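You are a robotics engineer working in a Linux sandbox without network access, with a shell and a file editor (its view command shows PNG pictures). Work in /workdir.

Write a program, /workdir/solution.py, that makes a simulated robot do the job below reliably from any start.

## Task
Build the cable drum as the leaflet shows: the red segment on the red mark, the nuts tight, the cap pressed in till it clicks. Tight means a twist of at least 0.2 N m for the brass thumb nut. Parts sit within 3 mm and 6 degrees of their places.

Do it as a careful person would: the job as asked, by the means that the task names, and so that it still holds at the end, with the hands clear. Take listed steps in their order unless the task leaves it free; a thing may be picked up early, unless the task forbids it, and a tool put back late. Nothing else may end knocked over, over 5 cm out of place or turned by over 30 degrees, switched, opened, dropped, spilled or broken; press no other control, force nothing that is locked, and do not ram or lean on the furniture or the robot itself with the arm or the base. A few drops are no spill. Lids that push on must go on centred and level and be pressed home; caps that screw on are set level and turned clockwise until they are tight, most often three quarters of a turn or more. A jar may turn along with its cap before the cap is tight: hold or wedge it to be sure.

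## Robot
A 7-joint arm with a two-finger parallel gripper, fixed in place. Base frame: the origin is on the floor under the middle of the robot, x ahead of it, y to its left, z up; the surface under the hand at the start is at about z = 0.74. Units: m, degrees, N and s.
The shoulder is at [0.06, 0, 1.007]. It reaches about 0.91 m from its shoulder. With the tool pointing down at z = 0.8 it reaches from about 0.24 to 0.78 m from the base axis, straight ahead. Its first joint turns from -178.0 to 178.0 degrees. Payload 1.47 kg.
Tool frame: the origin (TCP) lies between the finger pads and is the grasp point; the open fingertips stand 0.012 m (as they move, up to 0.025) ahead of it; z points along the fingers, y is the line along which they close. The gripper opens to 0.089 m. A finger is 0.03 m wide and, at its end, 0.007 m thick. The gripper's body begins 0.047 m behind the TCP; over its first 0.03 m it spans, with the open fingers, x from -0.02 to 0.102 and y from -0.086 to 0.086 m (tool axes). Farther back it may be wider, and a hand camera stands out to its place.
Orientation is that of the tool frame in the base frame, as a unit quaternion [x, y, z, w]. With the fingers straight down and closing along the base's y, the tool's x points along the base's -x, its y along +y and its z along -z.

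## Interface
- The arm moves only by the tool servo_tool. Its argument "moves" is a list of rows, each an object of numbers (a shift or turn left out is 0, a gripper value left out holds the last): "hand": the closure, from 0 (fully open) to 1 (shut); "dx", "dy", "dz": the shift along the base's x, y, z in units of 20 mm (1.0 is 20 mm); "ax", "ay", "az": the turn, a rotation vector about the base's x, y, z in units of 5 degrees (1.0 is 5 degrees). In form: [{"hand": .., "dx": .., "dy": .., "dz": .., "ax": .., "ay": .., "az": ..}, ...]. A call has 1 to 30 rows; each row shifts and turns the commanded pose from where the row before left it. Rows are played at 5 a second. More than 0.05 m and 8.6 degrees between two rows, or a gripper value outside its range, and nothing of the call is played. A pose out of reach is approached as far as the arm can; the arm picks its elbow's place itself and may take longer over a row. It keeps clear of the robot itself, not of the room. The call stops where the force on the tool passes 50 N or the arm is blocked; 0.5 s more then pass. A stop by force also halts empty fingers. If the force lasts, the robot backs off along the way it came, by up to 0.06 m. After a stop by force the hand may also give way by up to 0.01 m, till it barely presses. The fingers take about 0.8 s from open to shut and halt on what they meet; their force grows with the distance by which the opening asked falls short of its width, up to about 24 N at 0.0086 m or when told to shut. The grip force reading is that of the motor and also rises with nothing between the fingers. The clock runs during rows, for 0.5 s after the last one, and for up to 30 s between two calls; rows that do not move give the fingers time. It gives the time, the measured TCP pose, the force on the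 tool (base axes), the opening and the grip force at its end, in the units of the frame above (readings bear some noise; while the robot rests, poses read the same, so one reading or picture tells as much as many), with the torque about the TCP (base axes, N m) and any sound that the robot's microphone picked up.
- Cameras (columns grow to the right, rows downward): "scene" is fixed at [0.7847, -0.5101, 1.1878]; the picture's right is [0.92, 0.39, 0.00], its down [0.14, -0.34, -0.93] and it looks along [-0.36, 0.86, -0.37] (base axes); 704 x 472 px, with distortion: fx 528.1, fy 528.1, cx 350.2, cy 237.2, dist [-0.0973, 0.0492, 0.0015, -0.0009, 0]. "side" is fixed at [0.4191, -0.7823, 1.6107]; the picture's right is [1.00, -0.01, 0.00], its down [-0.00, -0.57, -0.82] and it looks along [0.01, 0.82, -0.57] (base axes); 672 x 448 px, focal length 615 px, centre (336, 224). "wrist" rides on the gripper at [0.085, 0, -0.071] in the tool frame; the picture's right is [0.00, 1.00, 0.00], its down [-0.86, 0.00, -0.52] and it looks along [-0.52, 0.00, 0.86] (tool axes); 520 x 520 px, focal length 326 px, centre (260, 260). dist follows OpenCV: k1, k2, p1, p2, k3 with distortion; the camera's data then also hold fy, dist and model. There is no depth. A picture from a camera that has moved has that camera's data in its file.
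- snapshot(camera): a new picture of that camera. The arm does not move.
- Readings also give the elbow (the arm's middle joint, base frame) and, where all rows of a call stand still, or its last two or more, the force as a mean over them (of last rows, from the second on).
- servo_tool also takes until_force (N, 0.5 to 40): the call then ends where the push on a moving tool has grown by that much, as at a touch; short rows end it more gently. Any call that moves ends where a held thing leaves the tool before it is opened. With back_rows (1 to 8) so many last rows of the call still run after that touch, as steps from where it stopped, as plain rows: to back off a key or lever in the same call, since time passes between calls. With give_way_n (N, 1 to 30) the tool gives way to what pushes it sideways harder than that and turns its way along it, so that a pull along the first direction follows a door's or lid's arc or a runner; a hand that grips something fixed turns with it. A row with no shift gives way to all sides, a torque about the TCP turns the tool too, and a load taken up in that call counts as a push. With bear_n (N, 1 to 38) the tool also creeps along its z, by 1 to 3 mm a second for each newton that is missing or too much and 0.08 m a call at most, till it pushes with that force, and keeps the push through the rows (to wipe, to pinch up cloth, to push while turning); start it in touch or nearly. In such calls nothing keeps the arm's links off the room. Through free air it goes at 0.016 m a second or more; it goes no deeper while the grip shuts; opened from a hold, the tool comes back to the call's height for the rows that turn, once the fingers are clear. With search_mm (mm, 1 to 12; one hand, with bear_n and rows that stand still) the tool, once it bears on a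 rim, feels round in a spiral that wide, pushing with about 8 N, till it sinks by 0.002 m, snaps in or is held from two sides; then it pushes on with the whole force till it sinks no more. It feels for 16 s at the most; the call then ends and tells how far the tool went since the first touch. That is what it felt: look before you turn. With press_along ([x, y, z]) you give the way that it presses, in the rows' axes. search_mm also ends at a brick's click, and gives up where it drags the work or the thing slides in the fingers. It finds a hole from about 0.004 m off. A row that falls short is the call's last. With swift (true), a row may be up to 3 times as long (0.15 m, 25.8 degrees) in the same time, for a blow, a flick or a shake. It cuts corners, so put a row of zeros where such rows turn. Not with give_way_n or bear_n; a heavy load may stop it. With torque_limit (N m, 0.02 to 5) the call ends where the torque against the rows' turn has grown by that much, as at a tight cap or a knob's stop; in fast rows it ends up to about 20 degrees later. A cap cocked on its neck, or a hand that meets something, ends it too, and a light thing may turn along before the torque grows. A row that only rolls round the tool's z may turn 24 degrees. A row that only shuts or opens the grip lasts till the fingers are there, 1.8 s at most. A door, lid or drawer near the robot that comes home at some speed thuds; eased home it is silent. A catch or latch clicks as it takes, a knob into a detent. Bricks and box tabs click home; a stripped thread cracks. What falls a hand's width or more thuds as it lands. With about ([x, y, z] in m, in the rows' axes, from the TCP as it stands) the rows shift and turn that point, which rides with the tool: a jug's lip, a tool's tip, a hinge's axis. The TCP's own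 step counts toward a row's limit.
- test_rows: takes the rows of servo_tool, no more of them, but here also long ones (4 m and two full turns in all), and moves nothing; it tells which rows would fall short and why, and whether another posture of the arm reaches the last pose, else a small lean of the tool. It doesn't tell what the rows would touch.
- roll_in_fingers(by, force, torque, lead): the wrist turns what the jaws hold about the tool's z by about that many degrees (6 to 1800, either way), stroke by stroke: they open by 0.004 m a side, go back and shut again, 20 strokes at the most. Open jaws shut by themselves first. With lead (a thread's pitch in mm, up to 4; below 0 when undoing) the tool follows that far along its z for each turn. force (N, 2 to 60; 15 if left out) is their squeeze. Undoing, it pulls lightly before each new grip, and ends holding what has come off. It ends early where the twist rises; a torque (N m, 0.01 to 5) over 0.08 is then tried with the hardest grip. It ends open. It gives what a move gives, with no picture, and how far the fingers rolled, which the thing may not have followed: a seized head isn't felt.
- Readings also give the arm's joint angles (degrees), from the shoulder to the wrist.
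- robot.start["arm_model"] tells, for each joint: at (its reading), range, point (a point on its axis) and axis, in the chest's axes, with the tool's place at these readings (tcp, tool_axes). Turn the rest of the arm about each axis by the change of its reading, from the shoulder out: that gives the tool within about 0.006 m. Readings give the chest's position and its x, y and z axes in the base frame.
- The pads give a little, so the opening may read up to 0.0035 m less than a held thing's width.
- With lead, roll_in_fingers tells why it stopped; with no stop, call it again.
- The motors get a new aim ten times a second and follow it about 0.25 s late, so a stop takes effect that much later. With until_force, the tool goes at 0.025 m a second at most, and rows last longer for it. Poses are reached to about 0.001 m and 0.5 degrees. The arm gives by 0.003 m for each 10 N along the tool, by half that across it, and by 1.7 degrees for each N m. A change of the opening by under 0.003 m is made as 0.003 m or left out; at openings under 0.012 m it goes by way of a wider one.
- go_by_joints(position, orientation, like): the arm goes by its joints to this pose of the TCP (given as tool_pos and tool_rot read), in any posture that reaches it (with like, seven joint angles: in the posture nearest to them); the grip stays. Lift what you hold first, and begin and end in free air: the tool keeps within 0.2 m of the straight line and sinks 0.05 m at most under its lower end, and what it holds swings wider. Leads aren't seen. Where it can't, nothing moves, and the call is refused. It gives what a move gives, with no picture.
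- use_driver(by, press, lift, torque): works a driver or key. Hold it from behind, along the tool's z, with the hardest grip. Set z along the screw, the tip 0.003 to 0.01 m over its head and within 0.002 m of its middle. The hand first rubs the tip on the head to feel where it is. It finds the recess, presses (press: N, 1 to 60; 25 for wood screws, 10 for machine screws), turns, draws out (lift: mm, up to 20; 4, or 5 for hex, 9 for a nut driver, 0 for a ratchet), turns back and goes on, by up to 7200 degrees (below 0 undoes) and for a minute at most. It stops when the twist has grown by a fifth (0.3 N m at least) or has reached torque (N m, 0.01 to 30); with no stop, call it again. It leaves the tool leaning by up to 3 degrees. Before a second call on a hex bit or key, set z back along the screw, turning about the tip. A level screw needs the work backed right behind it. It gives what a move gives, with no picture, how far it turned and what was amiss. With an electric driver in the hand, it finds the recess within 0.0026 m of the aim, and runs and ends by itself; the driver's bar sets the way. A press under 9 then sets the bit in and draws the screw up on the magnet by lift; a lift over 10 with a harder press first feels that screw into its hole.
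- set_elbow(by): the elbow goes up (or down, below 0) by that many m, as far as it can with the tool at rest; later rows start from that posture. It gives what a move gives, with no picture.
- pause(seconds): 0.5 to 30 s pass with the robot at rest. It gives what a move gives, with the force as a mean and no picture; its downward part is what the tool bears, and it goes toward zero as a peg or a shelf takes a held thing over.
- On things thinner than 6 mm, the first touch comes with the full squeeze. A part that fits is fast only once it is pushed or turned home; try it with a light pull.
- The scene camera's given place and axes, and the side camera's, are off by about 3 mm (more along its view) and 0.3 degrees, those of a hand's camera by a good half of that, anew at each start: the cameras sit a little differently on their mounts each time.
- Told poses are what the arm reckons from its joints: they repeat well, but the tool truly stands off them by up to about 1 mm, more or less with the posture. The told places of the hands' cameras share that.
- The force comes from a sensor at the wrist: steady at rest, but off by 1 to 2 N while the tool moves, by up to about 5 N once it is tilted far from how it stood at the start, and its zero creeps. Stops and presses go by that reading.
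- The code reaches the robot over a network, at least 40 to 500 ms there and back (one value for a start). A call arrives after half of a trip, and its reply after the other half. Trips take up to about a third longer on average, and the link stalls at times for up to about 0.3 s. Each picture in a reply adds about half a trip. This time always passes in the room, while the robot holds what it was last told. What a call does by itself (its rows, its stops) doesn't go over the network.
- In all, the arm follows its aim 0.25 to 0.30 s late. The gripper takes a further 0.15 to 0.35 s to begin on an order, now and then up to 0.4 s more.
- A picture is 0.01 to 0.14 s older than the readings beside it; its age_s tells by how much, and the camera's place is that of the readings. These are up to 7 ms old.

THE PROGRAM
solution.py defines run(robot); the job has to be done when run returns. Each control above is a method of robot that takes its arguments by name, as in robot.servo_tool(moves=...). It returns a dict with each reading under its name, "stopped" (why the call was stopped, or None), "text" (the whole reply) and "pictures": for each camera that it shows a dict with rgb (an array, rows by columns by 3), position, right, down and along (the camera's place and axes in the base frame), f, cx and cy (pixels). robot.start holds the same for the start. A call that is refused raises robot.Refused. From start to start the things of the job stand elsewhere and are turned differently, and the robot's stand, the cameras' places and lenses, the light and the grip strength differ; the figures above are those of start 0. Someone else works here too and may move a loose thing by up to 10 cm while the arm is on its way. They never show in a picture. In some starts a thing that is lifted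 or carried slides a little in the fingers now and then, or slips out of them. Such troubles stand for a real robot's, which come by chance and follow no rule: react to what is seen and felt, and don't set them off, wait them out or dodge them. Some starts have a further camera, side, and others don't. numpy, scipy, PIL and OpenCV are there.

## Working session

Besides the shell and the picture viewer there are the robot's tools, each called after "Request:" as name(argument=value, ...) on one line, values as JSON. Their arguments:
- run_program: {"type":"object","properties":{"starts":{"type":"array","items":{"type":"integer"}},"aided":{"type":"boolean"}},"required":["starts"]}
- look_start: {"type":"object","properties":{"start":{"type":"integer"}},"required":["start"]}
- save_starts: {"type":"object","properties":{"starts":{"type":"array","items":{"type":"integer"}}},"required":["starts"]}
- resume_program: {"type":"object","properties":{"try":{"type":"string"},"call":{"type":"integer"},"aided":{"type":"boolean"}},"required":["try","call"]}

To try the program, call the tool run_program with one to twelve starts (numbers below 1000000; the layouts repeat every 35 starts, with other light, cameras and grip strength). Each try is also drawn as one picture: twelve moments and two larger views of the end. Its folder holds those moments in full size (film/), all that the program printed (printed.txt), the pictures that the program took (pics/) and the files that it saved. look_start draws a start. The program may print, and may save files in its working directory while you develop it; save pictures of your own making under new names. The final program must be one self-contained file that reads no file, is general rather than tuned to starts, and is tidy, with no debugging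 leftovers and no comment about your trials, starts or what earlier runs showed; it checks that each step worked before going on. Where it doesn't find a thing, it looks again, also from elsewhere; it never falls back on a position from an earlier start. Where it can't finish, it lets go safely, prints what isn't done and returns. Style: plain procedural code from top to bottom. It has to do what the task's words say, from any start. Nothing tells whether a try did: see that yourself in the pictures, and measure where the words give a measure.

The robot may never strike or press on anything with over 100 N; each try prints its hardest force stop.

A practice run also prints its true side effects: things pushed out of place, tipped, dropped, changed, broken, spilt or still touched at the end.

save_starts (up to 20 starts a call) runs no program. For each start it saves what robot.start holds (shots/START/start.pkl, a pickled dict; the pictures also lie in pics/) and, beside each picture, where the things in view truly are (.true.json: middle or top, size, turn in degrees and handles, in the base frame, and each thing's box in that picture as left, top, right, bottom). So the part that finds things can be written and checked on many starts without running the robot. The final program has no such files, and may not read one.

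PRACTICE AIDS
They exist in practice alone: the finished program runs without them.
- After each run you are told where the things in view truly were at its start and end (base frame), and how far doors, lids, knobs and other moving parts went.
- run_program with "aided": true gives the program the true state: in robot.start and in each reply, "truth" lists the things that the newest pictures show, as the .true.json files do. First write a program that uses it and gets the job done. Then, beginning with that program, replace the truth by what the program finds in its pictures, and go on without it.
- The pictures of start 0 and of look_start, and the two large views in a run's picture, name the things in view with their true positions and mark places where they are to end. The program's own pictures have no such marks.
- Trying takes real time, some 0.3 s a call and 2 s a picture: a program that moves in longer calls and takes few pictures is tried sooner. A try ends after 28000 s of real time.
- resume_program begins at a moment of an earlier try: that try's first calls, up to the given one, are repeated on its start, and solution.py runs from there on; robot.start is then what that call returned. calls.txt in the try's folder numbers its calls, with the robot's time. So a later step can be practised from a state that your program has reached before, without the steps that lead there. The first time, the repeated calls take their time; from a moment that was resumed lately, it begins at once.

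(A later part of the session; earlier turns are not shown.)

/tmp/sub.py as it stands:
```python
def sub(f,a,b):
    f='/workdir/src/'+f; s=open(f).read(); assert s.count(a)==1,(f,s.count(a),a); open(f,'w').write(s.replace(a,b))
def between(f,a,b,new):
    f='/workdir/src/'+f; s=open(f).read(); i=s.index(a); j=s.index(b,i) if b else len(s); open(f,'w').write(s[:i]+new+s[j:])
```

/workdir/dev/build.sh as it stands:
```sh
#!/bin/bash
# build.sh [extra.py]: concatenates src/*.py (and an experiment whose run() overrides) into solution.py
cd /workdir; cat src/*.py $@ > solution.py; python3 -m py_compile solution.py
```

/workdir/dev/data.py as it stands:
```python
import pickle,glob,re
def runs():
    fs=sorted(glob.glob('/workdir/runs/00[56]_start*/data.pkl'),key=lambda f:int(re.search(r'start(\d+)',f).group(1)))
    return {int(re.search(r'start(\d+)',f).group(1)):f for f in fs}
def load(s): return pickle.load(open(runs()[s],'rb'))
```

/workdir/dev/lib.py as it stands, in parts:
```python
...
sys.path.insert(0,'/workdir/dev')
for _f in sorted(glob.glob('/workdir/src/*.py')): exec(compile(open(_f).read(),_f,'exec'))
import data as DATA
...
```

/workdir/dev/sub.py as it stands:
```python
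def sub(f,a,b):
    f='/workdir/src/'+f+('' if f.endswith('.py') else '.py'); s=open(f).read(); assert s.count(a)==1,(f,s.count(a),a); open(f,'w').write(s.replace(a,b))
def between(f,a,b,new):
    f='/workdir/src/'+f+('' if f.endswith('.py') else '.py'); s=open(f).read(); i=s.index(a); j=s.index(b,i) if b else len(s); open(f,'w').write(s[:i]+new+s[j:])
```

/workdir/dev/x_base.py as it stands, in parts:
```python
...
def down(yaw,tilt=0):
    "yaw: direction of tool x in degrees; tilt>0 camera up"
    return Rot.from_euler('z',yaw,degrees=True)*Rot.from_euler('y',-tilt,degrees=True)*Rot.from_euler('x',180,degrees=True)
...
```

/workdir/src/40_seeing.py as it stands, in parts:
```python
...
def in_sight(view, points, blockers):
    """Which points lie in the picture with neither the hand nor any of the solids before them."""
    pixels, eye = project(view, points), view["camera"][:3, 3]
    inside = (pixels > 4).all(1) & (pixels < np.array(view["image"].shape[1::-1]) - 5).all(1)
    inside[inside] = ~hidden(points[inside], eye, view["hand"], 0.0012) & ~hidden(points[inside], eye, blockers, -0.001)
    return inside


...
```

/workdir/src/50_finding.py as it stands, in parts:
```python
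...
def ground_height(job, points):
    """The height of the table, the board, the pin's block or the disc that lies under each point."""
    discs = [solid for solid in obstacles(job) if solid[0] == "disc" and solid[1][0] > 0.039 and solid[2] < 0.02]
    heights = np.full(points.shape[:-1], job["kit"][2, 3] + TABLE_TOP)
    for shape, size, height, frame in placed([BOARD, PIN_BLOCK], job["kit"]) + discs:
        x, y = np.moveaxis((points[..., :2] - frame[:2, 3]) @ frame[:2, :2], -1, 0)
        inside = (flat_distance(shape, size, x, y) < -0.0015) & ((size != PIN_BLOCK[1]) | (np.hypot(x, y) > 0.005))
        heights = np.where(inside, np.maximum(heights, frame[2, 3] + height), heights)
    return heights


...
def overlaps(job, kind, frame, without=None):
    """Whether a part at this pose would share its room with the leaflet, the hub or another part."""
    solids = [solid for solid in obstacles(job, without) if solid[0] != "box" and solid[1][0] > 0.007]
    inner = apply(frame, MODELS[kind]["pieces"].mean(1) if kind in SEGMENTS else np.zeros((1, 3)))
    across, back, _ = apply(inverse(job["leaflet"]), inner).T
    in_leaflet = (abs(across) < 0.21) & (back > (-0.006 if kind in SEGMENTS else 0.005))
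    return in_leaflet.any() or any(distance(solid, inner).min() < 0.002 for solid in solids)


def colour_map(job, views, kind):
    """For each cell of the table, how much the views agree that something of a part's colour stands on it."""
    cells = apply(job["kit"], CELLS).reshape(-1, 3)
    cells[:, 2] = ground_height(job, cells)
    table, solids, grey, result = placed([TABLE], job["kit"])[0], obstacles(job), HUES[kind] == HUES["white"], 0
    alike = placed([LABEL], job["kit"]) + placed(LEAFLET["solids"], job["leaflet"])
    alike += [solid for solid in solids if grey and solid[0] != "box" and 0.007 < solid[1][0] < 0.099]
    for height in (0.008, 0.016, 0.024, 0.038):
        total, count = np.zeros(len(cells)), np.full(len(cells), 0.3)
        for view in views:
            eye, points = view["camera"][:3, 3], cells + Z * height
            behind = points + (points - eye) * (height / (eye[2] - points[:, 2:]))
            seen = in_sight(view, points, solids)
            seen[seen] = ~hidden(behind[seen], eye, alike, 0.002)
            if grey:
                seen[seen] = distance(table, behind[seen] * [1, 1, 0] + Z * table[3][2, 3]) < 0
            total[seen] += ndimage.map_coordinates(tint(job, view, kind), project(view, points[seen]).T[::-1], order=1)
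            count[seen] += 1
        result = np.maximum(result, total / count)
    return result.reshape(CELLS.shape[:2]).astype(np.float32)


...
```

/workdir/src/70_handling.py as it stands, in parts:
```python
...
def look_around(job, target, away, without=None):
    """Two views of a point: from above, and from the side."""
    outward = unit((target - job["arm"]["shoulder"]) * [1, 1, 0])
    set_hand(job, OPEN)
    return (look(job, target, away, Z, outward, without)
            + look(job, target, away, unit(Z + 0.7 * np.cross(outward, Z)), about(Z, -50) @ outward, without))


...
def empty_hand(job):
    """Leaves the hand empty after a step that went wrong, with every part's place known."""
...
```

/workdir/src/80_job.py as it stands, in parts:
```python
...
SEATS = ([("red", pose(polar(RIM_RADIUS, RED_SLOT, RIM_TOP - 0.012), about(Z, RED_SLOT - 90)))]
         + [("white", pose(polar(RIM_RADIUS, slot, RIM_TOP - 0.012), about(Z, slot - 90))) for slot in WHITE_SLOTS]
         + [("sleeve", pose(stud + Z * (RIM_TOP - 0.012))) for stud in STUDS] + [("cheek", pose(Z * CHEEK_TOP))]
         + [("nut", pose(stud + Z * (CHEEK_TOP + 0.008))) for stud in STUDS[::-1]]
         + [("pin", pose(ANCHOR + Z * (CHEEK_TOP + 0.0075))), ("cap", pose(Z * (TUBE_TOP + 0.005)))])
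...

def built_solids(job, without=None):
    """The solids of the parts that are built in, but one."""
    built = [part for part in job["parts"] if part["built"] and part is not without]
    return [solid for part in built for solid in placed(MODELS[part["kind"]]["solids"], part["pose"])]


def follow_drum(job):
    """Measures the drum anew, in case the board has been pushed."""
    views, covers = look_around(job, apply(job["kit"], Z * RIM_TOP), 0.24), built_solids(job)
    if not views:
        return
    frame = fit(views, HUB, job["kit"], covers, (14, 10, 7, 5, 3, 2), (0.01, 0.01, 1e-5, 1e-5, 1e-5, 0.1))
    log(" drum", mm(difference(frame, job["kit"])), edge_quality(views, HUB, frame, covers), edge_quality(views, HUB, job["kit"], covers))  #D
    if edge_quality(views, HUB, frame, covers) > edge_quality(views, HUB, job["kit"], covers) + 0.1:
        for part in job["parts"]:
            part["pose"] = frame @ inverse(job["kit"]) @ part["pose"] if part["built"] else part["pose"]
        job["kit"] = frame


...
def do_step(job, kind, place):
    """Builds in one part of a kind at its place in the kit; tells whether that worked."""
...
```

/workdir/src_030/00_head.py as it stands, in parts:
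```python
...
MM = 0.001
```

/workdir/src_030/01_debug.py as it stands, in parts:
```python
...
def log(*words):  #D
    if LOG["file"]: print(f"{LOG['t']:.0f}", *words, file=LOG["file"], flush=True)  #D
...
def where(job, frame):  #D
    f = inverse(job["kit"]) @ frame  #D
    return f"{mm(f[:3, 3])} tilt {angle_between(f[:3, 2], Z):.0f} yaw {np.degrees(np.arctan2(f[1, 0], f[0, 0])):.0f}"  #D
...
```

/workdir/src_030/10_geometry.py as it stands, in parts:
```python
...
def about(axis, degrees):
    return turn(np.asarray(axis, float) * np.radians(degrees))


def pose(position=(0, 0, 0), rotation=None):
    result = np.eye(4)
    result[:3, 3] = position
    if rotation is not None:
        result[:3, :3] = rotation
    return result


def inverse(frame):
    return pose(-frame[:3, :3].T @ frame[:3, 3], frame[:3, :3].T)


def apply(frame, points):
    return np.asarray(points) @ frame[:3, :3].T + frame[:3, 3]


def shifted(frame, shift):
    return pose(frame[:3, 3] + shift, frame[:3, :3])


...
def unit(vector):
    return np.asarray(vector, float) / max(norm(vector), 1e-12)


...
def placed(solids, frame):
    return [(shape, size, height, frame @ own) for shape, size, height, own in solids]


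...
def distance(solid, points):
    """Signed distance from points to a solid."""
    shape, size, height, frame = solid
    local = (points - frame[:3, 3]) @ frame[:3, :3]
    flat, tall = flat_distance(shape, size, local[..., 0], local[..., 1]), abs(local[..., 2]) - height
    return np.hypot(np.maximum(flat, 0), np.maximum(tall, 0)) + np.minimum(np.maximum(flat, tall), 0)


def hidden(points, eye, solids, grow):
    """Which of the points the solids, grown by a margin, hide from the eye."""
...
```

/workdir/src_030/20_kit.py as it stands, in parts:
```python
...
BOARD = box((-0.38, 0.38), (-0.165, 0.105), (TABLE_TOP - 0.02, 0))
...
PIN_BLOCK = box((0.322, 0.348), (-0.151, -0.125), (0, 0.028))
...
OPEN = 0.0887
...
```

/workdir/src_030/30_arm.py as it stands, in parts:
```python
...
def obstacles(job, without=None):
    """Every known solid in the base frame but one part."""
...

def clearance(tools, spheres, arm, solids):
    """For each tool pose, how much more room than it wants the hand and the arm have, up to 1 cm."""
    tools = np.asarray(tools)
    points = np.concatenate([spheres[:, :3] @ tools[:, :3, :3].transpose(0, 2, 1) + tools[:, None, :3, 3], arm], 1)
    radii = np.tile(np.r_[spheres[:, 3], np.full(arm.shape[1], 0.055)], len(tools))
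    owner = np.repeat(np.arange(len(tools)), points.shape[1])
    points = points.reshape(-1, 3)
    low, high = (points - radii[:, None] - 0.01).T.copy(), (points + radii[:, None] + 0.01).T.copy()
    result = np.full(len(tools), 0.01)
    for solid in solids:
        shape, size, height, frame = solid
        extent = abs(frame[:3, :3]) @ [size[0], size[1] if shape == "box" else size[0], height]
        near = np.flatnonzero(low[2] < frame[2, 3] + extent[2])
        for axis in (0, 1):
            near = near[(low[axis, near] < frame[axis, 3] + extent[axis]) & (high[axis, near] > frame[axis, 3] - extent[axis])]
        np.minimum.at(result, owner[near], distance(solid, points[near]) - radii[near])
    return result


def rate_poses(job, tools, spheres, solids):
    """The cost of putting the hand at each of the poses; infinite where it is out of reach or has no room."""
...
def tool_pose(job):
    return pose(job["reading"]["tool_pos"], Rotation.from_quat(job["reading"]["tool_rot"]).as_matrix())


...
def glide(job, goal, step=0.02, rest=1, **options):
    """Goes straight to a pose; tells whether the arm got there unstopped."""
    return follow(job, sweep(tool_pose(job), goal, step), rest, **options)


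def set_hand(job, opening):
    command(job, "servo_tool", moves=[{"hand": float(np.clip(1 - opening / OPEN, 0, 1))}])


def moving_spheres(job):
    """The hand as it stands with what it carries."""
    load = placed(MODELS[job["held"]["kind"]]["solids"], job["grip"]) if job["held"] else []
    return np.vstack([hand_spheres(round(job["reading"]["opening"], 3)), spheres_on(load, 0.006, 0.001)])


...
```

View /workdir/view/a.png

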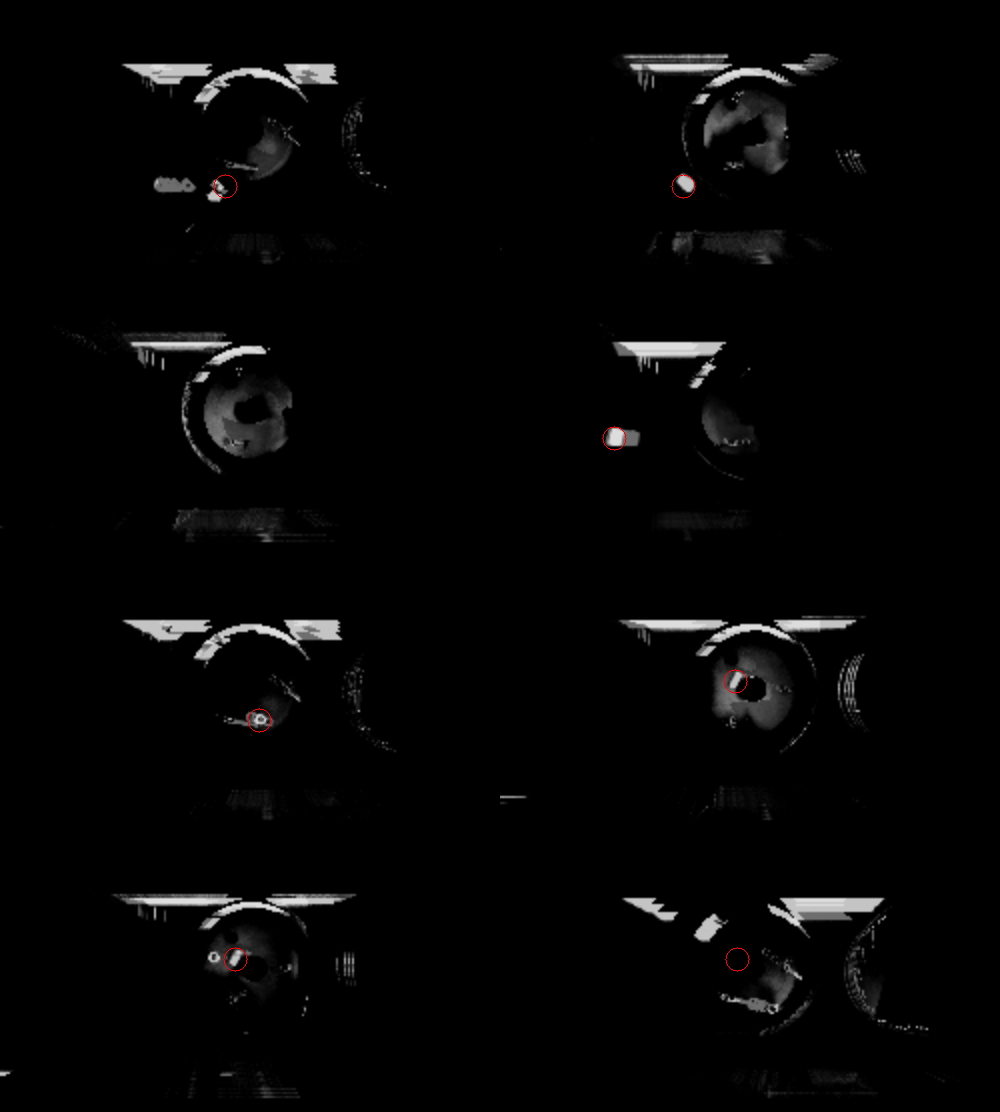

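```bash
cd /workdir && cp -r src src_035 && python3 - <<'E'
exec(open('dev/sub.py').read())
sub('50_finding','''    """The height of the table, the board, the pin's block or the disc that lies under each point."""
    discs = [solid for solid in obstacles(job) if solid[0] == "disc" and solid[1][0] > 0.039 and solid[2] < 0.02]
''','''    """The height of the table, the board, the pin's block, the disc or the drum's rim that lies under each point."""
    discs = [solid for solid in obstacles(job) if solid[0] == "disc" and solid[1][0] > 0.039 and solid[2] < 0.02]
    rims = [solid for solid in built_solids(job) if solid[0] == "arc"]
''')
sub('50_finding','placed([BOARD, PIN_BLOCK], job["kit"]) + discs:','placed([BOARD, PIN_BLOCK], job["kit"]) + discs + rims:')
sub('50_finding','''def colour_map(job, views, kind):''','''def ground_behind(job, points, eye):
    """Where the lines of sight from an eye through the points come down."""
    behind, level = points, np.inf
    for _ in range(3):
        level = np.minimum(level, ground_height(job, behind))
        behind = eye + (points - eye) * ((eye[2] - level) / (eye[2] - points[:, 2]))[:, None]
    return behind


def colour_map(job, views, kind):''')
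sub('50_finding','''            behind = points + (points - eye) * (height / (eye[2] - points[:, 2:]))
            seen = in_sight(view, points, solids)
            seen[seen] = ~hidden(behind[seen], eye, alike, 0.002)
            if grey:
                seen[seen] = distance(table, behind[seen] * [1, 1, 0] + Z * table[3][2, 3]) < 0
''','''            seen = in_sight(view, points, solids)
            behind = ground_behind(job, points[seen], eye)
            past_table = distance(table, behind * [1, 1, 0] + Z * table[3][2, 3]) > 0
            seen[seen] = ~hidden(behind, eye, alike, 0.002) & ~(past_table & grey)
''')
# built_solids moves next to obstacles
s=open('src/80_job.py').read(); i=s.index('def built_solids'); j=s.index('def follow_drum'); blk=s[i:j]; open('src/80_job.py','w').write(s[:i]+s[j:])
sub('30_arm','def clearance(tools',blk+'def clearance(tools')
E
python3 dev/t_dropseed.py 033_319:70 033_326:93 033_326:118 033_301:75 035_319:5 035_319:33 035_319:188 035_319:220
```

```text
033_319:70 [-37.4 -76.4 70.9] 0
  seeds 0.71@-57,-95 0.60@-39,-80 0.47@-138,-77 0.43@-114,-80 0.37@-21,-80 0.32@-93,-80 0.28@30,-23 0.21@51,64 0.21@36,-47 0.20@12,-56
  at truth 2 0.47 [-38.1 -77.6 70.8] tilt 0 yaw 45 ex 0.74 edge 0.73 False
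033_326:93 [-99.2 -75.9 8.7] 90
  seeds 0.77@-102,-71 0.41@-63,10 0.37@-63,112 0.37@-90,112 0.36@45,7 0.35@90,106 0.35@-39,19 0.31@-162,112 0.31@39,-47 0.30@30,-20
  at truth 2 0.42 [-98.9 -75.4 7.9] tilt 90 yaw 49 ex 0.66 edge 0.38 False
033_326:118 [-511.6 78.4 -5.3] 90
  seeds 0.77@-513,76 0.77@-534,85 0.77@-480,70 0.77@-456,67 0.71@-435,61 0.61@-495,88 0.46@-48,-35 0.42@-51,-11 0.38@-33,-53 0.36@-162,82
  at truth 1 0.49 [-517.3 81.9 -5.1] tilt 90 yaw 173 ex 0.73 edge 0.26 False
033_301:75 [-203.1 -37.5 8.9] 90
  seeds 0.87@-204,-41 0.43@-177,-44 0.42@-165,82 0.28@-60,-38 0.24@-69,-17 0.19@-30,-47 0.18@-144,67 0.14@-192,-29 0.13@-6,-44 0.12@-45,-20
  at truth 2 0.5 [-201.7 -38.4 7.9] tilt 90 yaw 169 ex 0.61 edge 0.45 False
035_319:5 [14.3 -43.3 46.9] 0
  seeds 0.65@15,-44 0.27@-9,-47 0.23@72,-14 0.22@48,67 0.17@-33,-47 0.16@45,-53 0.15@156,-5 0.13@54,1 0.12@156,28 0.12@33,-23
  at truth 2 0.6 [14.1 -45.0 46.7] tilt 0 yaw 45 ex 0.84 edge 0.8 False
035_319:33 [-21.6 15.5 42.9] 90
  seeds 0.64@-21,19 0.44@-30,-11 0.37@153,28 0.36@147,4 0.34@27,-11 0.32@-42,10 0.31@-6,37 0.30@-42,-29 0.29@6,-26 0.28@150,-17
  at truth 1 0.43 [-22.3 14.9 42.9] tilt 90 yaw -29 ex 0.62 edge 0.42 False
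035_319:188 [-21.6 15.5 42.9] 90
  seeds 0.64@-24,13 0.57@-57,16 0.42@75,103 0.33@147,10 0.31@48,103 0.29@102,103 0.28@24,82 0.28@-36,85 0.24@63,1 0.24@-72,106
  at truth 1 0.4 [-22.2 15.1 42.9] tilt 90 yaw 151 ex 0.75 edge 0.35 False
035_319:220 [-18.1 14.8 41.9] 90
  seeds 0.48@45,-62 0.43@12,-56 0.35@63,-11 0.32@48,-38 0.29@-21,-50 0.26@81,-23 0.22@36,-20 0.22@156,-8 0.21@180,-62 0.20@-462,232
```

View /workdir/view/a.png

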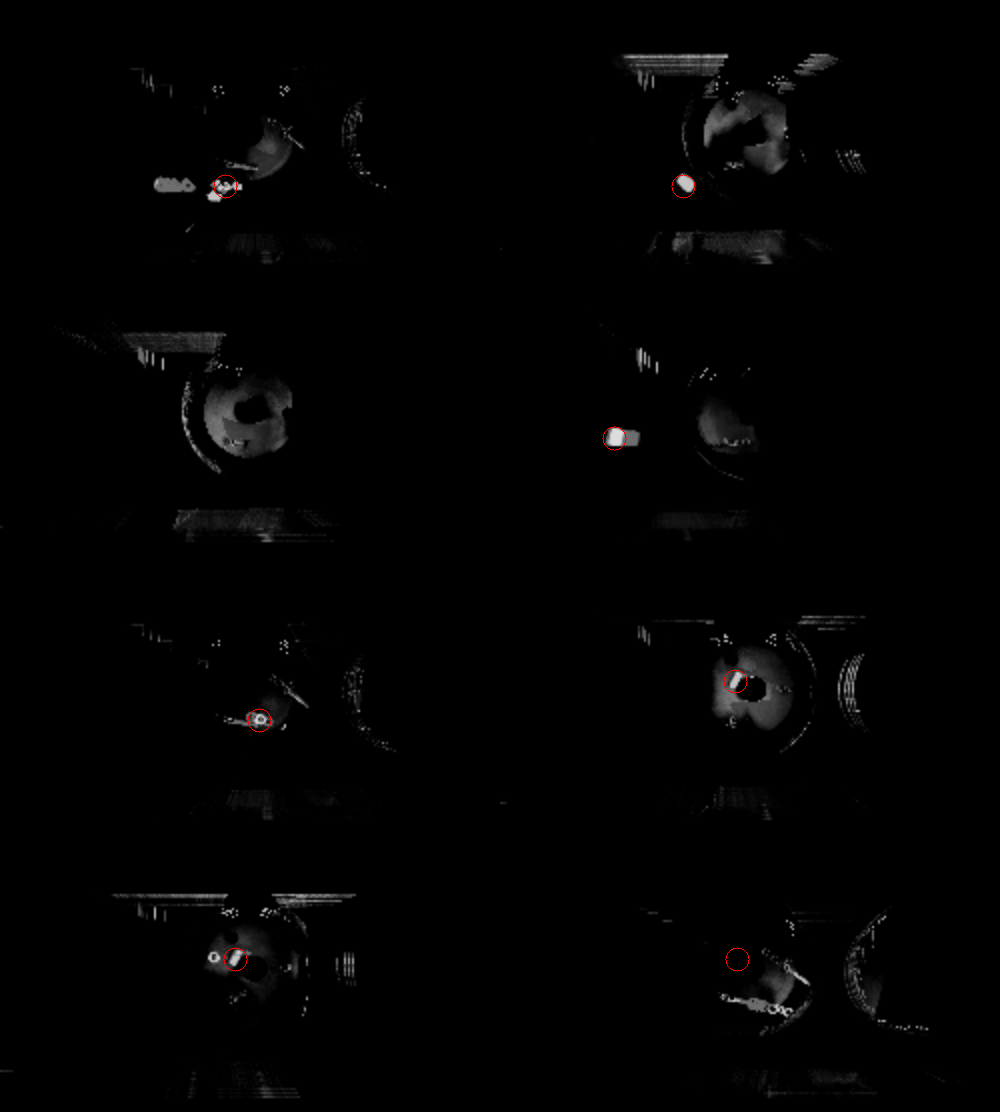

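```bash
cd /workdir && python3 - <<'E'
exec(open('dev/sub.py').read())
between('40_seeing','''    spheres, solids = moving_spheres(job) + [0, 0, 0, 0.008], obstacles(job)
    blockers = obstacles(job, without)''','''    return None


def look(''','''    if without is not None:
        eyes, blockers = (tools @ job["camera_on_tool"])[:, :3, 3], obstacles(job, without)
        cost += np.where(hidden(eyes, target, blockers, -0.004), np.inf, 2 * hidden(eyes, target, blockers, 0.005))
    spheres, solids = moving_spheres(job) + [0, 0, 0, 0.008], obstacles(job)
    for index in np.argsort(cost)[:80]:
        if np.isfinite(cost[index] + rate_poses(job, tools[[index]], spheres, solids)[0]):
            return tools[index]
''')
between('70_handling','def look_around','def inspect','''def look_around(job, target, away, without=None):
    """Two views of a point: from above, and from the side; for a part, from a side where nothing stands before it."""
    outward = unit((target - job["arm"]["shoulder"]) * [1, 1, 0])
    aside, side = 0.7 * np.cross(outward, Z), 1
    if without is not None and hidden(target[None], target + away * (Z + aside), obstacles(job, without), 0.002)[0]:
        side = -1
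    set_hand(job, OPEN)
    return (look(job, target, away, Z, outward, without)
            + look(job, target, away, unit(Z + side * aside), about(Z, -50 * side) @ outward, without))


''')
E
time OMP_NUM_THREADS=1 python3 dev/t_drops.py test
```

```text
028 124 white 75 true None false None
032 169 pin 33 true None false 0.61 0.45 [0.3 -83.3 71.1] tilt 180 yaw 45
033 301 sleeve 75 true 0.50 0.61 false 0.41 0.39 [-199.4 -38.6 20.2] tilt 90 yaw 171
033 301 nut 106 true 0.39 0.68 false 0.27 0.33 [225.4 -0.2 20.5] tilt 72 yaw -114
033 301 nut 122 true 0.49 0.76 false 0.51 0.46 [-1.8 -61.7 88.3] tilt 59 yaw 56
033 307 white 64 true None false 0.66 0.62 [-115.5 -76.3 24.1] tilt 84 yaw -5
033 319 sleeve 70 true 0.47 0.74 false 0.65 0.34 [-125.3 -77.5 12.8] tilt 53 yaw 98
033 326 sleeve 93 true 0.43 0.66 false 0.32 0.49 [-74.8 10.8 66.9] tilt 90 yaw -4
033 326 sleeve 118 true 0.48 0.76 false 0.45 0.75 [-488.5 76.9 6.2] tilt 88 yaw 171
035 319 sleeve 33 true None false 0.34 0.66 [-22.6 14.3 54.8] tilt 86 yaw 150
035 319 sleeve 220 true 0.50 0.73 false None
035 319 sleeve 412 true None false 0.27 0.42 [83.3 -8.0 65.2] tilt 76 yaw -95
77 of 89
real	2m44.970s
user	4m48.299s
sys	0m0.294s
```

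```bash
cd /workdir && sed -i "s#glob.glob('/workdir/src/\*.py')#glob.glob('/workdir/'+os.environ.get('SRC','src')+'/*.py')#" dev/lib.py && head -3 dev/lib.py && time SRC=src_035 OMP_NUM_THREADS=1 python3 dev/t_drops.py test white red nut pin cap; cat dev/resume.py; head -c 1500 runs/035_start319/log.txt; ls runs | tail -12; tail -c 1200 dev/x_resume.py
```

```text
import glob,sys,os,pickle,time
sys.path.insert(0,'/workdir/dev')
for _f in sorted(glob.glob('/workdir/'+os.environ.get('SRC','src')+'/*.py')): exec(compile(open(_f).read(),_f,'exec'))
028 124 white 75 true None false None
032 169 pin 33 true None false 0.61 0.45 [0.3 -83.3 71.1] tilt 180 yaw 45
033 301 nut 106 true 0.39 0.68 false 0.27 0.33 [225.4 -0.2 20.5] tilt 72 yaw -114
033 301 nut 122 true 0.49 0.76 false 0.51 0.46 [-1.8 -61.7 88.3] tilt 59 yaw 56
033 307 white 64 true None false 0.66 0.62 [-115.5 -76.3 24.1] tilt 84 yaw -5
66 of 71
#!/usr/bin/env python3
# resume.py RUN n [body.py]: builds solution.py that goes on from saved view n of RUN (prints the call to resume from); body.py defines body(job)
exec(open('/workdir/dev/lib.py').read())
import base64,zlib
run,n=sys.argv[1],int(sys.argv[2]); state=saved(run)[n-1][1]
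calls=[l.split()[0] for l in open(f'/workdir/runs/{run}/calls.txt') if 'snapshot' in l]
calls=calls[-len(saved(run)):]
blob=base64.b64encode(zlib.compress(pickle.dumps(state))).decode()
body=open(sys.argv[3]).read() if len(sys.argv)>3 else 'def body(job):\n    empty_hand(job)\n    build(job)\n'
open('/workdir/dev/x_resume.py','w').write(f'''
{body}
def run(robot):
    import base64,zlib
    LOG["file"]=open("log.txt","w")
    job=pickle.loads(zlib.decompress(base64.b64decode("{blob}"))); job["robot"]=robot
    body(job)
''')
os.system('/workdir/dev/build.sh dev/x_resume.py'); print('resume',run,'call',calls[n-1])
556  inspect sleeve [1, 2] 0.61 [-100.7 -137.4 12.2] tilt 0 yaw 45 moved [1.0 -0.6 0.4] 
556  plan (0.18, 'w16 t10 c0.1 g16', '[45.4 0.0 66.9] tilt 170 yaw -0')
562  last look 3 0.7 [-0.2 -0.2 -0.2 | -0.0 -0.0 0.0] 
568  gripped 0.0155 [0.4 0.3 -0.5 | -0.1 -0.4 0.0] [0.4, -0.3, -0.1]
572  lifted [-100.7 -137.6 12.0] tilt 0 yaw 15 to [-100.2 -79.6 58.5] tilt 0 yaw 15
576   grip 4 0.59 [-0.3 0.1 -0.4 | 0.0 0.1 0.0] 
576 PRACTICE DROP -40 -45 15
581  DROPPED [5.3 -44.4 133.8] tilt 170 yaw 0
592    seed sleeve 0.81 [72.0 97.0 0.0] [6, 5] 0.05
592    seed sleeve 0.8 [15.0 91.0 0.0] [5, 6] 0.0
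592    seed sleeve 0.77 [-141.0 97.0 0.0] [6] 0.09
592    seed sleeve 0.77 [-102.0 97.0 0.0] [5, 6] 0.04
592    seed sleeve 0.77 [117.0 97.0 0.0] [6] -0.03
592    seed sleeve 0.77 [-78.0 97.0 0.0] [5] 0.07
592    seed sleeve 0.75 [-63.0 55.0 0.0] [5, 6] 0.29
592    seed sleeve 0.75 [-165.0 97.0 0.0] [6] 0.22
630       call 38 go_by_joints  F [0.7, -0.4, -0.9] {}
650    seed sleeve 0.67 [-33.0 97.0 0.0] [7] 0.16
650    seed sleeve 0.61 [-177.0 97.0 0.0] [7, 8, 10] 0.05
650    seed sleeve 0.6 [-102.0 103.0 0.0] [7] 0.31
650    seed sleeve 0.58 [-201.0 103.0 0.0] [7, 8, 10] 0.1
650    seed sleeve 0.55 [-78.0 103.0 0.0] [7] 0.22
650    seed sleeve 0.5 [-54.0 103.0 0.0] [7] 0.23
650    seed sleeve 0.49 [-153.0 103.0 0.0] [7, 8] 0.18
664       call 53 go_by_joints  F [0.3, -0.8, -1.3] {}
704    seed sleeve 0.82 [-9.0 97.0 0.0] [23] 0.39
704    seed sleeve 0.76 [-153.0 91.0 0.0] [23, 7, 24] 0.14
704031_start73079
031_start781391
031_start817747
032_start169
033_start301
033_start307
033_start312
033_start319
033_start326
033_start335
034_start335
035_start319
zT/0vI7551uQUHuG8PMbWnq2GpAo1NDrTBpYlv624HdzYmzfzH5vbQV/lVx8/qrgqDtHAFl2/XANR+/eTcnxB4WMeiZucWHUfftwirmqpf/rhmUbw7Vxjrft9zJi79xiSkNNpfAG9RzH1mHgsa1dhx9iYMpO0WjJp3JRismVX+PzWsiud/qRhZzpeBGKqZyc2VIQybYoyjdRPCOWQqrhqojiohxYLDjqFUoso26BRkElJfOSgzFhYpRs1Mt9HuXwSkt4Pzr5zYeLO7jdAaHY1g51ZBhg7cySHnAxgilX9lF0dq0BZzuTA64P9eIktz8ZLoMcZe9WVd3hTwexSt51nN5SBpVBGe1IwAvqEecs90/tx7mff+1dmYGM8QxiSylWaWOq/AbYe0VIPTwTKRKBkBHv7SwsGA5nH9fXx9eZzyGcnmvjqnMd9l+ftw/P18+TyvAU+AiF5F/F9+FE0BNYiNEQkolZ8fMkbn8/35HoRd5EoipMEq/RItEILyyACyvfmkwgedSGVwAkGiFLB86G2+lMr/lEcrQ7SEGznkT9FIhEnFpbqdSY9BJDznlalQbhSTawaInkKvQkFAaRmgYC88oV+pEQo9CY4+QhIu158AWE/igOpY7RJlFG+L+URT0Bg+N4CkSggitar50rVam0SV8pFDLCGK43RGhAuooS4pNuz9dxUrlZBGuVRvnj5Ut4Qn+t6hEuETYWotBraKx6PjgU94RN3vwATUppMMSeCwhsWFE9qH4X9vcAkjSLecxYIJgnKsDlHjErUxnRcZN5LQP3dd4qr07Ik4LxV0bEuh4cS0D1xeoJhiys0hCROjUZemS9f6fy1jQT0cAJ1+y9xJOD7995/2OhaI8HPOMYsrr15EELthh0gvevmJ+TIlZjyyzyBUGv6QGncgdSrkkKnNRJw+oetkW53f5SAwz1ZLt8t6YVQ9tDpYhJw9MTH5a3rg1G7YQdMiEtpI+iE4cdM6Q2yE1JDEuQ6ZD/IzzSRTqAiIgkKOjUkWTAkObUqTEEOCGVRx09T/HFnhvXfmudKwCdDPoE7/37r00D2GQh1H3Me0KzgIYunFpqCYf/7fKAtTvNr7XEO9ZLgpgkYcA71zE9NJt43v2UFiaXgA/8T4t9iTS6bpX/A/X75DzgIMhi8/wsrlb0d")));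 job["robot"]=robot
    body(job)
real	1m27.452s
user	2m49.363s
sys	0m0.616s
```

```bash
cd /workdir && head -3 dev/x_resume.py | cut -c1-400; grep -n "STEP sleeve" -B3 -A2 runs/033_start319/log.txt | head -12 | cut -c1-150;  grep -n "STEP sleeve" -B3 -A2 runs/033_start326/log.txt | head -8 | cut -c1-150; grep -E "PRACTICE|DROPPED|inspect|found|plan|slide|seated|blocked" runs/035_start319/log.txt | cut -c1-150 | head -70
```

```text
DROPS={"sleeve":[(-40,-45,15),(-90,-10,20),(-30,45,25),(-110,15,10),(-10,-62,20),(-62,8,25),(-55,66,20),(6,2,15)]}
_lower_in=lower_in
123-489   grip 60 0.75 [0.5 0.1 -0.2 | -0.0 -0.1 -0.2] 
124-494   lowered [0.4 0.0 0.1 | 0.1 -0.0 -0.2] [-0.1, -0.8, 2.3]
125-498   seated [61] 0.74 [0.6 0.6 0.0 | -0.1 0.0 -0.0] 
126:498 STEP sleeve 78
127-507  inspect sleeve [62, 63] 0.57 [-140.4 -160.5 12.2] tilt 0 yaw 45 moved [-1.6 0.6 0.1] 
128-507  plan (0.78, 'w16 t10 c0.1 g16', '[-22.7 39.3 66.9] tilt 170 yaw 120')
--
132-528   grip 65 0.52 [-0.4 0.1 -0.3 | -0.0 0.1 -0.0] 
133-536   lowered [0.7 -0.2 -0.9 | -0.0 0.1 -0.1] [0.9, -0.4, -0.3]
134-539   seated [66] 0.59 [0.6 0.6 -0.0 | -0.0 0.0 -0.0] 
135:539 STEP sleeve 80
136-552  inspect sleeve [67, 68] 0.59 [-62.6 -159.6 12.1] tilt 0 yaw 45 moved [0.6 -0.3 0.2] 
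144-649   grip 74 0.69 [0.2 -0.4 -0.1 | 0.0 0.1 -0.2] 
145-655   lowered [0.2 0.6 0.6 | -0.1 0.1 -0.1] [-1.9, -1.5, 4.2]
146-659   seated [75] 0.74 [0.0 0.7 0.0 | -0.0 0.0 0.2] 
147:659 STEP sleeve 77
148-671  inspect sleeve [76, 77] 0.6 [-48.1 -137.8 12.1] tilt 0 yaw 45 moved [0.3 -0.2 0.2] 
149-671  plan (2.13, 'w16 t-10 c0.6 g16', '[-26.4 45.7 68.6] tilt 170 yaw 120')
--
154-703       call 285   F [0.1, -0.3, 0.6] {'stopped': 'row 24: touch'}
556  inspect sleeve [1, 2] 0.61 [-100.7 -137.4 12.2] tilt 0 yaw 45 moved [1.0 -0.6 0.4] 
556  plan (0.18, 'w16 t10 c0.1 g16', '[45.4 0.0 66.9] tilt 170 yaw -0')
576 PRACTICE DROP -40 -45 15
581  DROPPED [5.3 -44.4 133.8] tilt 170 yaw 0
704   found sleeve 0.57 [14.4 -44.6 46.9] tilt 0 yaw 45 
739  inspect sleeve [29, 30] 0.53 [13.7 -44.8 46.6] tilt 0 yaw 45 moved [-0.6 0.4 -0.3] 
739  plan (0.72, 'w16 t10 c0.3 g16', '[48.0 1.6 69.5] tilt 170 yaw 165')
763 PRACTICE DROP -90 -10 20
769  DROPPED [-42.1 -8.7 139.4] tilt 170 yaw 165
883   found sleeve 0.25 [186.1 118.4 -1.2] tilt 65 yaw 175 TRUTH [-199.8 100.7 47.9] tilt 0 vs 65
933  inspect sleeve [57, 58] 0.36 [203.6 117.1 6.9] tilt 95 yaw -180 moved [11.5 -13.3 8.2] TRUTH [-211.3 114.0 39.7] tilt 0 vs 95
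1036   found sleeve 0.43 [-21.4 15.1 43.2] tilt 90 yaw 151 
1074  inspect sleeve [81, 82] 0.24 [-22.1 14.7 43.2] tilt 90 yaw 151 moved [-0.8 0.2 0.0] 
1179   found sleeve 0.22 [91.5 85.5 12.8] tilt 64 yaw -178 TRUTH [-109.6 57.2 33.8] tilt 0 vs 64
1221  inspect sleeve [105, 106] 0.13 [73.3 86.0 20.0] tilt 85 yaw -27 moved [-12.5 13.2 7.2] TRUTH [-97.0 43.9 26.6] tilt 0 vs 85
1320   found sleeve 0.32 [-22.1 14.3 43.0] tilt 90 yaw -29 
1354  inspect sleeve [129, 130] 0.23 [-22.0 14.7 43.1] tilt 89 yaw -30 moved [0.4 0.2 0.1] 
1456   found sleeve 0.26 [-21.8 14.9 43.2] tilt 90 yaw -30 
1489  inspect sleeve [153, 154] 0.31 [-22.0 14.6 42.9] tilt 90 yaw -30 moved [-0.4 -0.1 -0.3] 
1644  inspect sleeve [177, 178, 179] 0.48 [-62.9 -159.5 12.1] tilt 0 yaw 45 moved [0.5 -0.0 0.2] 
1644  plan (0.74, 'w16 t-10 c0.6 g16', '[52.7 0.0 68.6] tilt 170 yaw -0')
1669 PRACTICE DROP -30 45 25
1675  DROPPED [23.4 44.7 144.8] tilt 170 yaw 0
1687   found sleeve 0.52 [24.4 49.9 46.8] tilt 0 yaw 45 
1708  inspect sleeve [184, 185] 0.61 [24.3 50.3 46.7] tilt 0 yaw 45 moved [0.2 0.3 -0.1] 
1708  plan (0.61, 'w16 t10 c0.3 g16', '[40.5 -0.0 66.0] tilt 170 yaw -0')
1728 PRACTICE DROP -110 15 10
1734  DROPPED [-69.3 15.6 126.9] tilt 170 yaw 0
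1795   found sleeve 0.48 [-54.7 15.9 46.9] tilt 0 yaw 45 
1837   found sleeve 0.23 [-120.4 116.9 -1.7] tilt 81 yaw 2 TRUTH [18.4 -114.6 48.4] tilt 0 vs 81
1875  inspect sleeve [212, 213] 0.6 [-55.3 15.5 46.8] tilt 0 yaw 45 moved [-0.7 0.2 -0.1] 
1875  plan (1.3, 'w16 t10 c0.3 g16', '[40.5 -0.0 66.0] tilt 170 yaw -0')
1891  blocked [-1.8 -2.7 -5.3 | -0.3 0.6 0.0]
1906  inspect sleeve [215, 216, 217] 0.56 [-54.3 16.6 46.7] tilt 0 yaw 45 moved [1.5 0.1 -0.1] 
1906  plan (1.58, 'w16 t10 c0.3 g16', '[48.0 1.6 69.5] tilt 170 yaw 165')
1930 PRACTICE DROP -10 -62 20
1936  DROPPED [38.4 -60.0 141.1] tilt 170 yaw 165
2078  inspect sleeve [244, 245] 0.11 [-121.2 116.4 -1.8] tilt 85 yaw 1 moved [-0.9 0.2 -0.1] TRUTH [19.4 -114.8 48.4] tilt 0 vs 85
2298   found sleeve 0.25 [-202.3 116.1 6.9] tilt 98 yaw -0 TRUTH [77.0 -171.8 39.7] tilt 0 vs 98
2333  inspect sleeve [290, 291] 0.23 [-201.3 119.3 9.7] tilt 79 yaw 1 moved [2.9 1.6 2.7] TRUTH [74.0 -173.4 37.0] tilt 0 vs 79
2544   found sleeve 0.22 [-182.2 117.4 -5.0] tilt 90 yaw 180 TRUTH [61.9 -158.5 51.7] tilt 0 vs 90
2580  inspect sleeve [336, 337] 0.31 [-182.8 116.4 -5.0] tilt 94 yaw 180 moved [-1.0 -0.3 0.1] TRUTH [62.9 -158.3 51.6] tilt 0 vs 94
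2686   found sleeve 0.2 [164.1 87.7 11.8] tilt 69 yaw 177 TRUTH [-162.5 106.9 34.8] tilt 0 vs 69
2726  inspect sleeve [360, 361] 0.1 [158.4 92.3 7.9] tilt 90 yaw -180 moved [-0.8 7.4 -3.9] TRUTH [-161.8 99.6 38.7] tilt 0 vs 90
2844   found sleeve 0.23 [-79.3 86.8 11.5] tilt 65 yaw 176 TRUTH [10.5 -64.2 35.1] tilt 0 vs 65
2885  inspect sleeve [384, 385] 0.12 [-88.1 90.7 22.0] tilt 84 yaw -180 moved [-3.5 9.0 10.5] TRUTH [14.0 -73.2 24.6] tilt 0 vs 84
2988   found sleeve 0.37 [42.5 -63.6 71.0] tilt 0 yaw 45 
3029  inspect sleeve [408, 409] 0.47 [42.5 -63.6 70.8] tilt 1 yaw 45 moved [-0.1 0.0 -0.2] 
3029  plan (0.18, 'w16 t10 c0.1 g16', '[45.4 0.0 66.9] tilt 170 yaw -0')
3052 PRACTICE DROP -62 8 25
3059  DROPPED [-17.3 7.7 142.5] tilt 170 yaw 0
3277   found sleeve 0.22 [3.7 110.7 42.9] tilt 90 yaw -0 TRUTH [-65.1 -22.6 3.7] tilt 0 vs 90
3277   found sleeve 0.21 [-144.6 117.4 -5.0] tilt 90 yaw -1 TRUTH [35.2 -132.0 51.7] tilt 0 vs 90
3317  inspect sleeve [458, 459] 0.13 [17.5 110.5 34.3] tilt 71 yaw -8 moved [9.6 -9.9 -8.6] TRUTH [-74.7 -12.7 12.3] tilt 0 vs 71
3431   found sleeve 0.26 [-35.2 76.6 67.0] tilt 92 yaw -160 TRUTH [-13.5 -25.9 -20.3] tilt 0 vs 92
3461  inspect sleeve [482, 483] 0.39 [-35.6 77.3 47.7] tilt 71 yaw -154 moved [0.2 0.8 -19.3] TRUTH [-13.7 -26.7 -1.1] tilt 0 vs 71
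3603  inspect sleeve [506, 507] 0.3 [-144.6 116.4 -5.0] tilt 85 yaw 0 moved [-0.8 -0.7 0.0] TRUTH [35.9 -131.3 51.7] tilt 0 vs 85
3702   found sleeve 0.38 [298.7 75.3 20.9] tilt 90 yaw 150 TRUTH [-265.1 156.7 25.7] tilt 0 vs 90
3702   found sleeve 0.36 [112.7 116.5 -5.1] tilt 90 yaw -1 TRUTH [-146.5 50.3 51.7] tilt 0 vs 90
3740  inspect sleeve [530, 531] 0.24 [286.0 77.9 46.7] tilt 85 yaw 161 moved [-7.2 10.8 25.8] TRUTH [-258.0 145.9 -0.1] tilt 0 vs 85
3852   found sleeve 0.31 [158.1 119.4 -1.7] tilt 64 yaw -176 TRUTH [-180.7 80.2 48.4] tilt 0 vs 64
3890  inspect sleeve [554, 555] 0.1 [111.7 116.7 -5.0] tilt 95 yaw 0 moved [-0.5 0.9 0.1] TRUTH [-145.9 49.4 51.6] tilt 0 vs 95
3991   found sleeve 0.34 [184.2 50.8 20.9] tilt 90 yaw 54 TRUTH [-166.7 93.2 25.7] tilt 0 vs 90
4023  inspect sleeve [578, 579] 0.29 [167.9 117.3 9.2] tilt 84 yaw 1 moved [5.5 -8.4 11.0] TRUTH [-202.2 34.6 37.4] tilt 0 vs 84
4354   found sleeve 0.33 [-2.6 84.4 68.9] tilt 104 yaw 180 TRUTH [-42.1 -8.4 -22.2] tilt 0 vs 104
4354   found sleeve 0.22 [-169.8 95.7 19.1] tilt 98 yaw 179 TRUTH [68.3 -134.4 27.5] tilt 0 vs 98
4393  inspect sleeve [646, 647] 0.41 [16.4 81.6 56.2] tilt 87 yaw -13 moved [11.4 -15.4 -12.7] TRUTH [-53.5 7.0 -9.5] tilt 0 vs 87
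4502   found sleeve 0.2 [191.8 107.3 23.6] tilt 67 yaw 175 TRUTH [-212.0 58.6 23.0] tilt 0 vs 67
4544  inspect sleeve [670, 671] 0.24 [209.0 117.2 9.4] tilt 83 yaw 1 moved [19.1 -5.1 -14.2] TRUTH [-231.1 63.7 37.2] tilt 0 vs 83
4608   found sleeve 0.46 [329.9 -138.4 22.8] tilt 90 yaw 180 TRUTH [-136.5 330.1 23.8] tilt 0 vs 90
```

```bash
cd /workdir && python3 - <<'E'
exec(open('dev/sub.py').read())
sub('50_finding','''with the leaflet, the hub or another part."""
    solids = [solid for solid in obstacles(job, without) if solid[0] != "box" and solid[1][0] > 0.007]''','''with the leaflet, the hub, the pin's block or another part."""
    solids = [solid for solid in obstacles(job, without) if 0.007 < solid[1][0] <= 0.1]''')
E
cat > dev/b_drops2.py <<'E'
DROPS=%s
_lower_in=lower_in
def lower_in(job,seat,target,view):
    todo=DROPS.get(job["held"]["kind"])
    if not todo: return _lower_in(job,seat,target,view)
    u,v,z,tilt=todo.pop(0); log("PRACTICE DROP",u,v,z,tilt)
    glide(job,shifted(tool_pose(job),Z*z*MM),0.004,until_force=5); now=tool_pose(job)@job["grip"]
    glide(job,pose(np.r_[apply(job["kit"],[u*MM,v*MM,0])[:2],now[2,3]],about(tool_pose(job)[:3,1],tilt)@now[:3,:3])@inverse(job["grip"]))
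    set_hand(job,job["reading"]["opening"]+0.012); job["slipped"]=True
    return False
_print=print
def print(*w,**k):
    if "slipped out" not in str(w[0]): _print(*w,**k)
def body(job):
    empty_hand(job)
    kind,place=SEATS[sum(p["built"] for p in job["parts"])]
    for _ in range(2):
        if do_step(job,kind,place): break
    print(DROPS, sum(p["built"] for p in job["parts"]))
E
python3 - <<'E'
open('/workdir/dev/b_tmp.py','w').write(open('/workdir/dev/b_drops2.py').read()%'{"sleeve":[(-40,-5,20,30),(25,-45,20,-25),(30,40,20,30),(42,-66,12,0),(-45,10,20,-30)]}')
E
python3 dev/resume.py 033_start319 61 dev/b_tmp.py
```

```text
resume 033_start319 call 209
```

Request:
resume_program(try="033_start319", call=209, aided=true)

```text
start 319: the program ran to its end; ended at 543 s after 21 calls; force stops 0; side effects: none; picture: runs/036_start319/film.png
truly, at the start (base frame, m): red rim segment middle [0.39, 0.468, 0.765], turned -43.0 degrees; white rim segment middle [0.217, 0.459, 0.765], turned -45.0 degrees; white rim segment middle [0.415, 0.515, 0.765], turned -42.0 degrees; white rim segment middle [0.368, 0.685, 0.764], turned 47.0 degrees; white rim segment middle [0.334, 0.411, 0.765], turned -44.0 degrees; white rim segment middle [0.225, 0.592, 0.762], turned 83.0 degrees; top drum cheek middle [0.723, 0.171, 0.771], turned -45.0 degrees; spacer sleeve middle [0.374, 0.324, 0.766], turned -45.0 degrees; spacer sleeve middle [0.385, 0.282, 0.766], turned -82.0 degrees; spacer sleeve middle [0.33, 0.337, 0.766], turned -57.0 degrees; anchor pin middle [0.607, 0.083, 0.774], turned 22.0 degrees; brass thumb nut middle [0.491, 0.208, 0.761], turned -45.0 degrees; brass thumb nut middle [0.533, 0.165, 0.761], turned -45.0 degrees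; brass thumb nut middle [0.447, 0.25, 0.761], turned -22.0 degrees; shaft cap middle [0.648, 0.052, 0.763], turned -24.0 degrees
truly, at the end (base frame, m): red rim segment middle [0.487, 0.296, 0.799], turned -45.0 degrees; white rim segment middle [0.563, 0.275, 0.799], turned 15.0 degrees; white rim segment middle [0.522, 0.427, 0.799], turned -165.0 degrees; white rim segment middle [0.618, 0.331, 0.799], turned 75.0 degrees; white rim segment middle [0.598, 0.407, 0.799], turned 135.0 degrees; white rim segment middle [0.467, 0.371, 0.799], turned -105.0 degrees; top drum cheek middle [0.723, 0.171, 0.771], turned -45.0 degrees; spacer sleeve middle [0.374, 0.324, 0.766], turned -45.0 degrees; spacer sleeve middle [0.385, 0.282, 0.766], turned -82.0 degrees; spacer sleeve middle [0.33, 0.337, 0.766], turned -57.0 degrees; anchor pin middle [0.607, 0.083, 0.774], turned 22.0 degrees; brass thumb nut middle [0.491, 0.208, 0.761], turned -45.0 degrees; brass thumb nut middle [0.533, 0.165, 0.761], turned -45.0 degrees; brass thumb nut middle [0.447, 0.25, 0.761], turned -22.0 degrees; shaft cap middle [0.648, 0.052, 0.763], turned -24.0 degrees; drum hub middle [0.542, 0.351, 0.798], turned -45.0 degrees
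{'sleeve': [(-40, -5, 20, 30), (25, -45, 20, -25), (30, 40, 20, 30), (42, -66, 12, 0), (-45, 10, 20, -30)]} 6
```

```bash
cd /workdir && python3 dev/resume.py 033_start319 62 dev/b_tmp.py
```

```text
resume 033_start319 call 212
```

Request:
resume_program(try="033_start319", call=212, aided=true)

```text
start 319: the program ran to its end; ended at 1291 s after 315 calls; force stops 0; side effects: none; picture: runs/037_start319/film.png
truly, at the start (base frame, m): red rim segment middle [0.39, 0.468, 0.765], turned -43.0 degrees; white rim segment middle [0.217, 0.459, 0.765], turned -45.0 degrees; white rim segment middle [0.415, 0.515, 0.765], turned -42.0 degrees; white rim segment middle [0.368, 0.685, 0.764], turned 47.0 degrees; white rim segment middle [0.334, 0.411, 0.765], turned -44.0 degrees; white rim segment middle [0.225, 0.592, 0.762], turned 83.0 degrees; top drum cheek middle [0.723, 0.171, 0.771], turned -45.0 degrees; spacer sleeve middle [0.374, 0.324, 0.766], turned -45.0 degrees; spacer sleeve middle [0.385, 0.282, 0.766], turned -82.0 degrees; spacer sleeve middle [0.33, 0.337, 0.766], turned -57.0 degrees; anchor pin middle [0.607, 0.083, 0.774], turned 22.0 degrees; brass thumb nut middle [0.491, 0.208, 0.761], turned -45.0 degrees; brass thumb nut middle [0.533, 0.165, 0.761], turned -45.0 degrees; brass thumb nut middle [0.447, 0.25, 0.761], turned -22.0 degrees; shaft cap middle [0.648, 0.052, 0.763], turned -24.0 degrees
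truly, at the end (base frame, m): red rim segment middle [0.487, 0.296, 0.799], turned -45.0 degrees; white rim segment middle [0.563, 0.276, 0.799], turned 14.0 degrees; white rim segment middle [0.522, 0.427, 0.799], turned -165.0 degrees; white rim segment middle [0.618, 0.331, 0.799], turned 75.0 degrees; white rim segment middle [0.598, 0.407, 0.799], turned 135.0 degrees; white rim segment middle [0.467, 0.372, 0.799], turned -105.0 degrees; top drum cheek middle [0.723, 0.171, 0.771], turned -45.0 degrees; spacer sleeve middle [0.556, 0.404, 0.8], turned 60.0 degrees; spacer sleeve middle [0.492, 0.374, 0.796], turned 121.0 degrees; spacer sleeve middle [0.33, 0.337, 0.766], turned -57.0 degrees; anchor pin middle [0.607, 0.083, 0.774], turned 22.0 degrees; brass thumb nut middle [0.491, 0.208, 0.761], turned -45.0 degrees; brass thumb nut middle [0.533, 0.165, 0.761], turned -45.0 degrees; brass thumb nut middle [0.447, 0.25, 0.761], turned -22.0 degrees; shaft cap middle [0.648, 0.052, 0.763], turned -24.0 degrees; drum hub middle [0.542, 0.351, 0.798], turned -45.0 degrees
{'sleeve': []} 7
```

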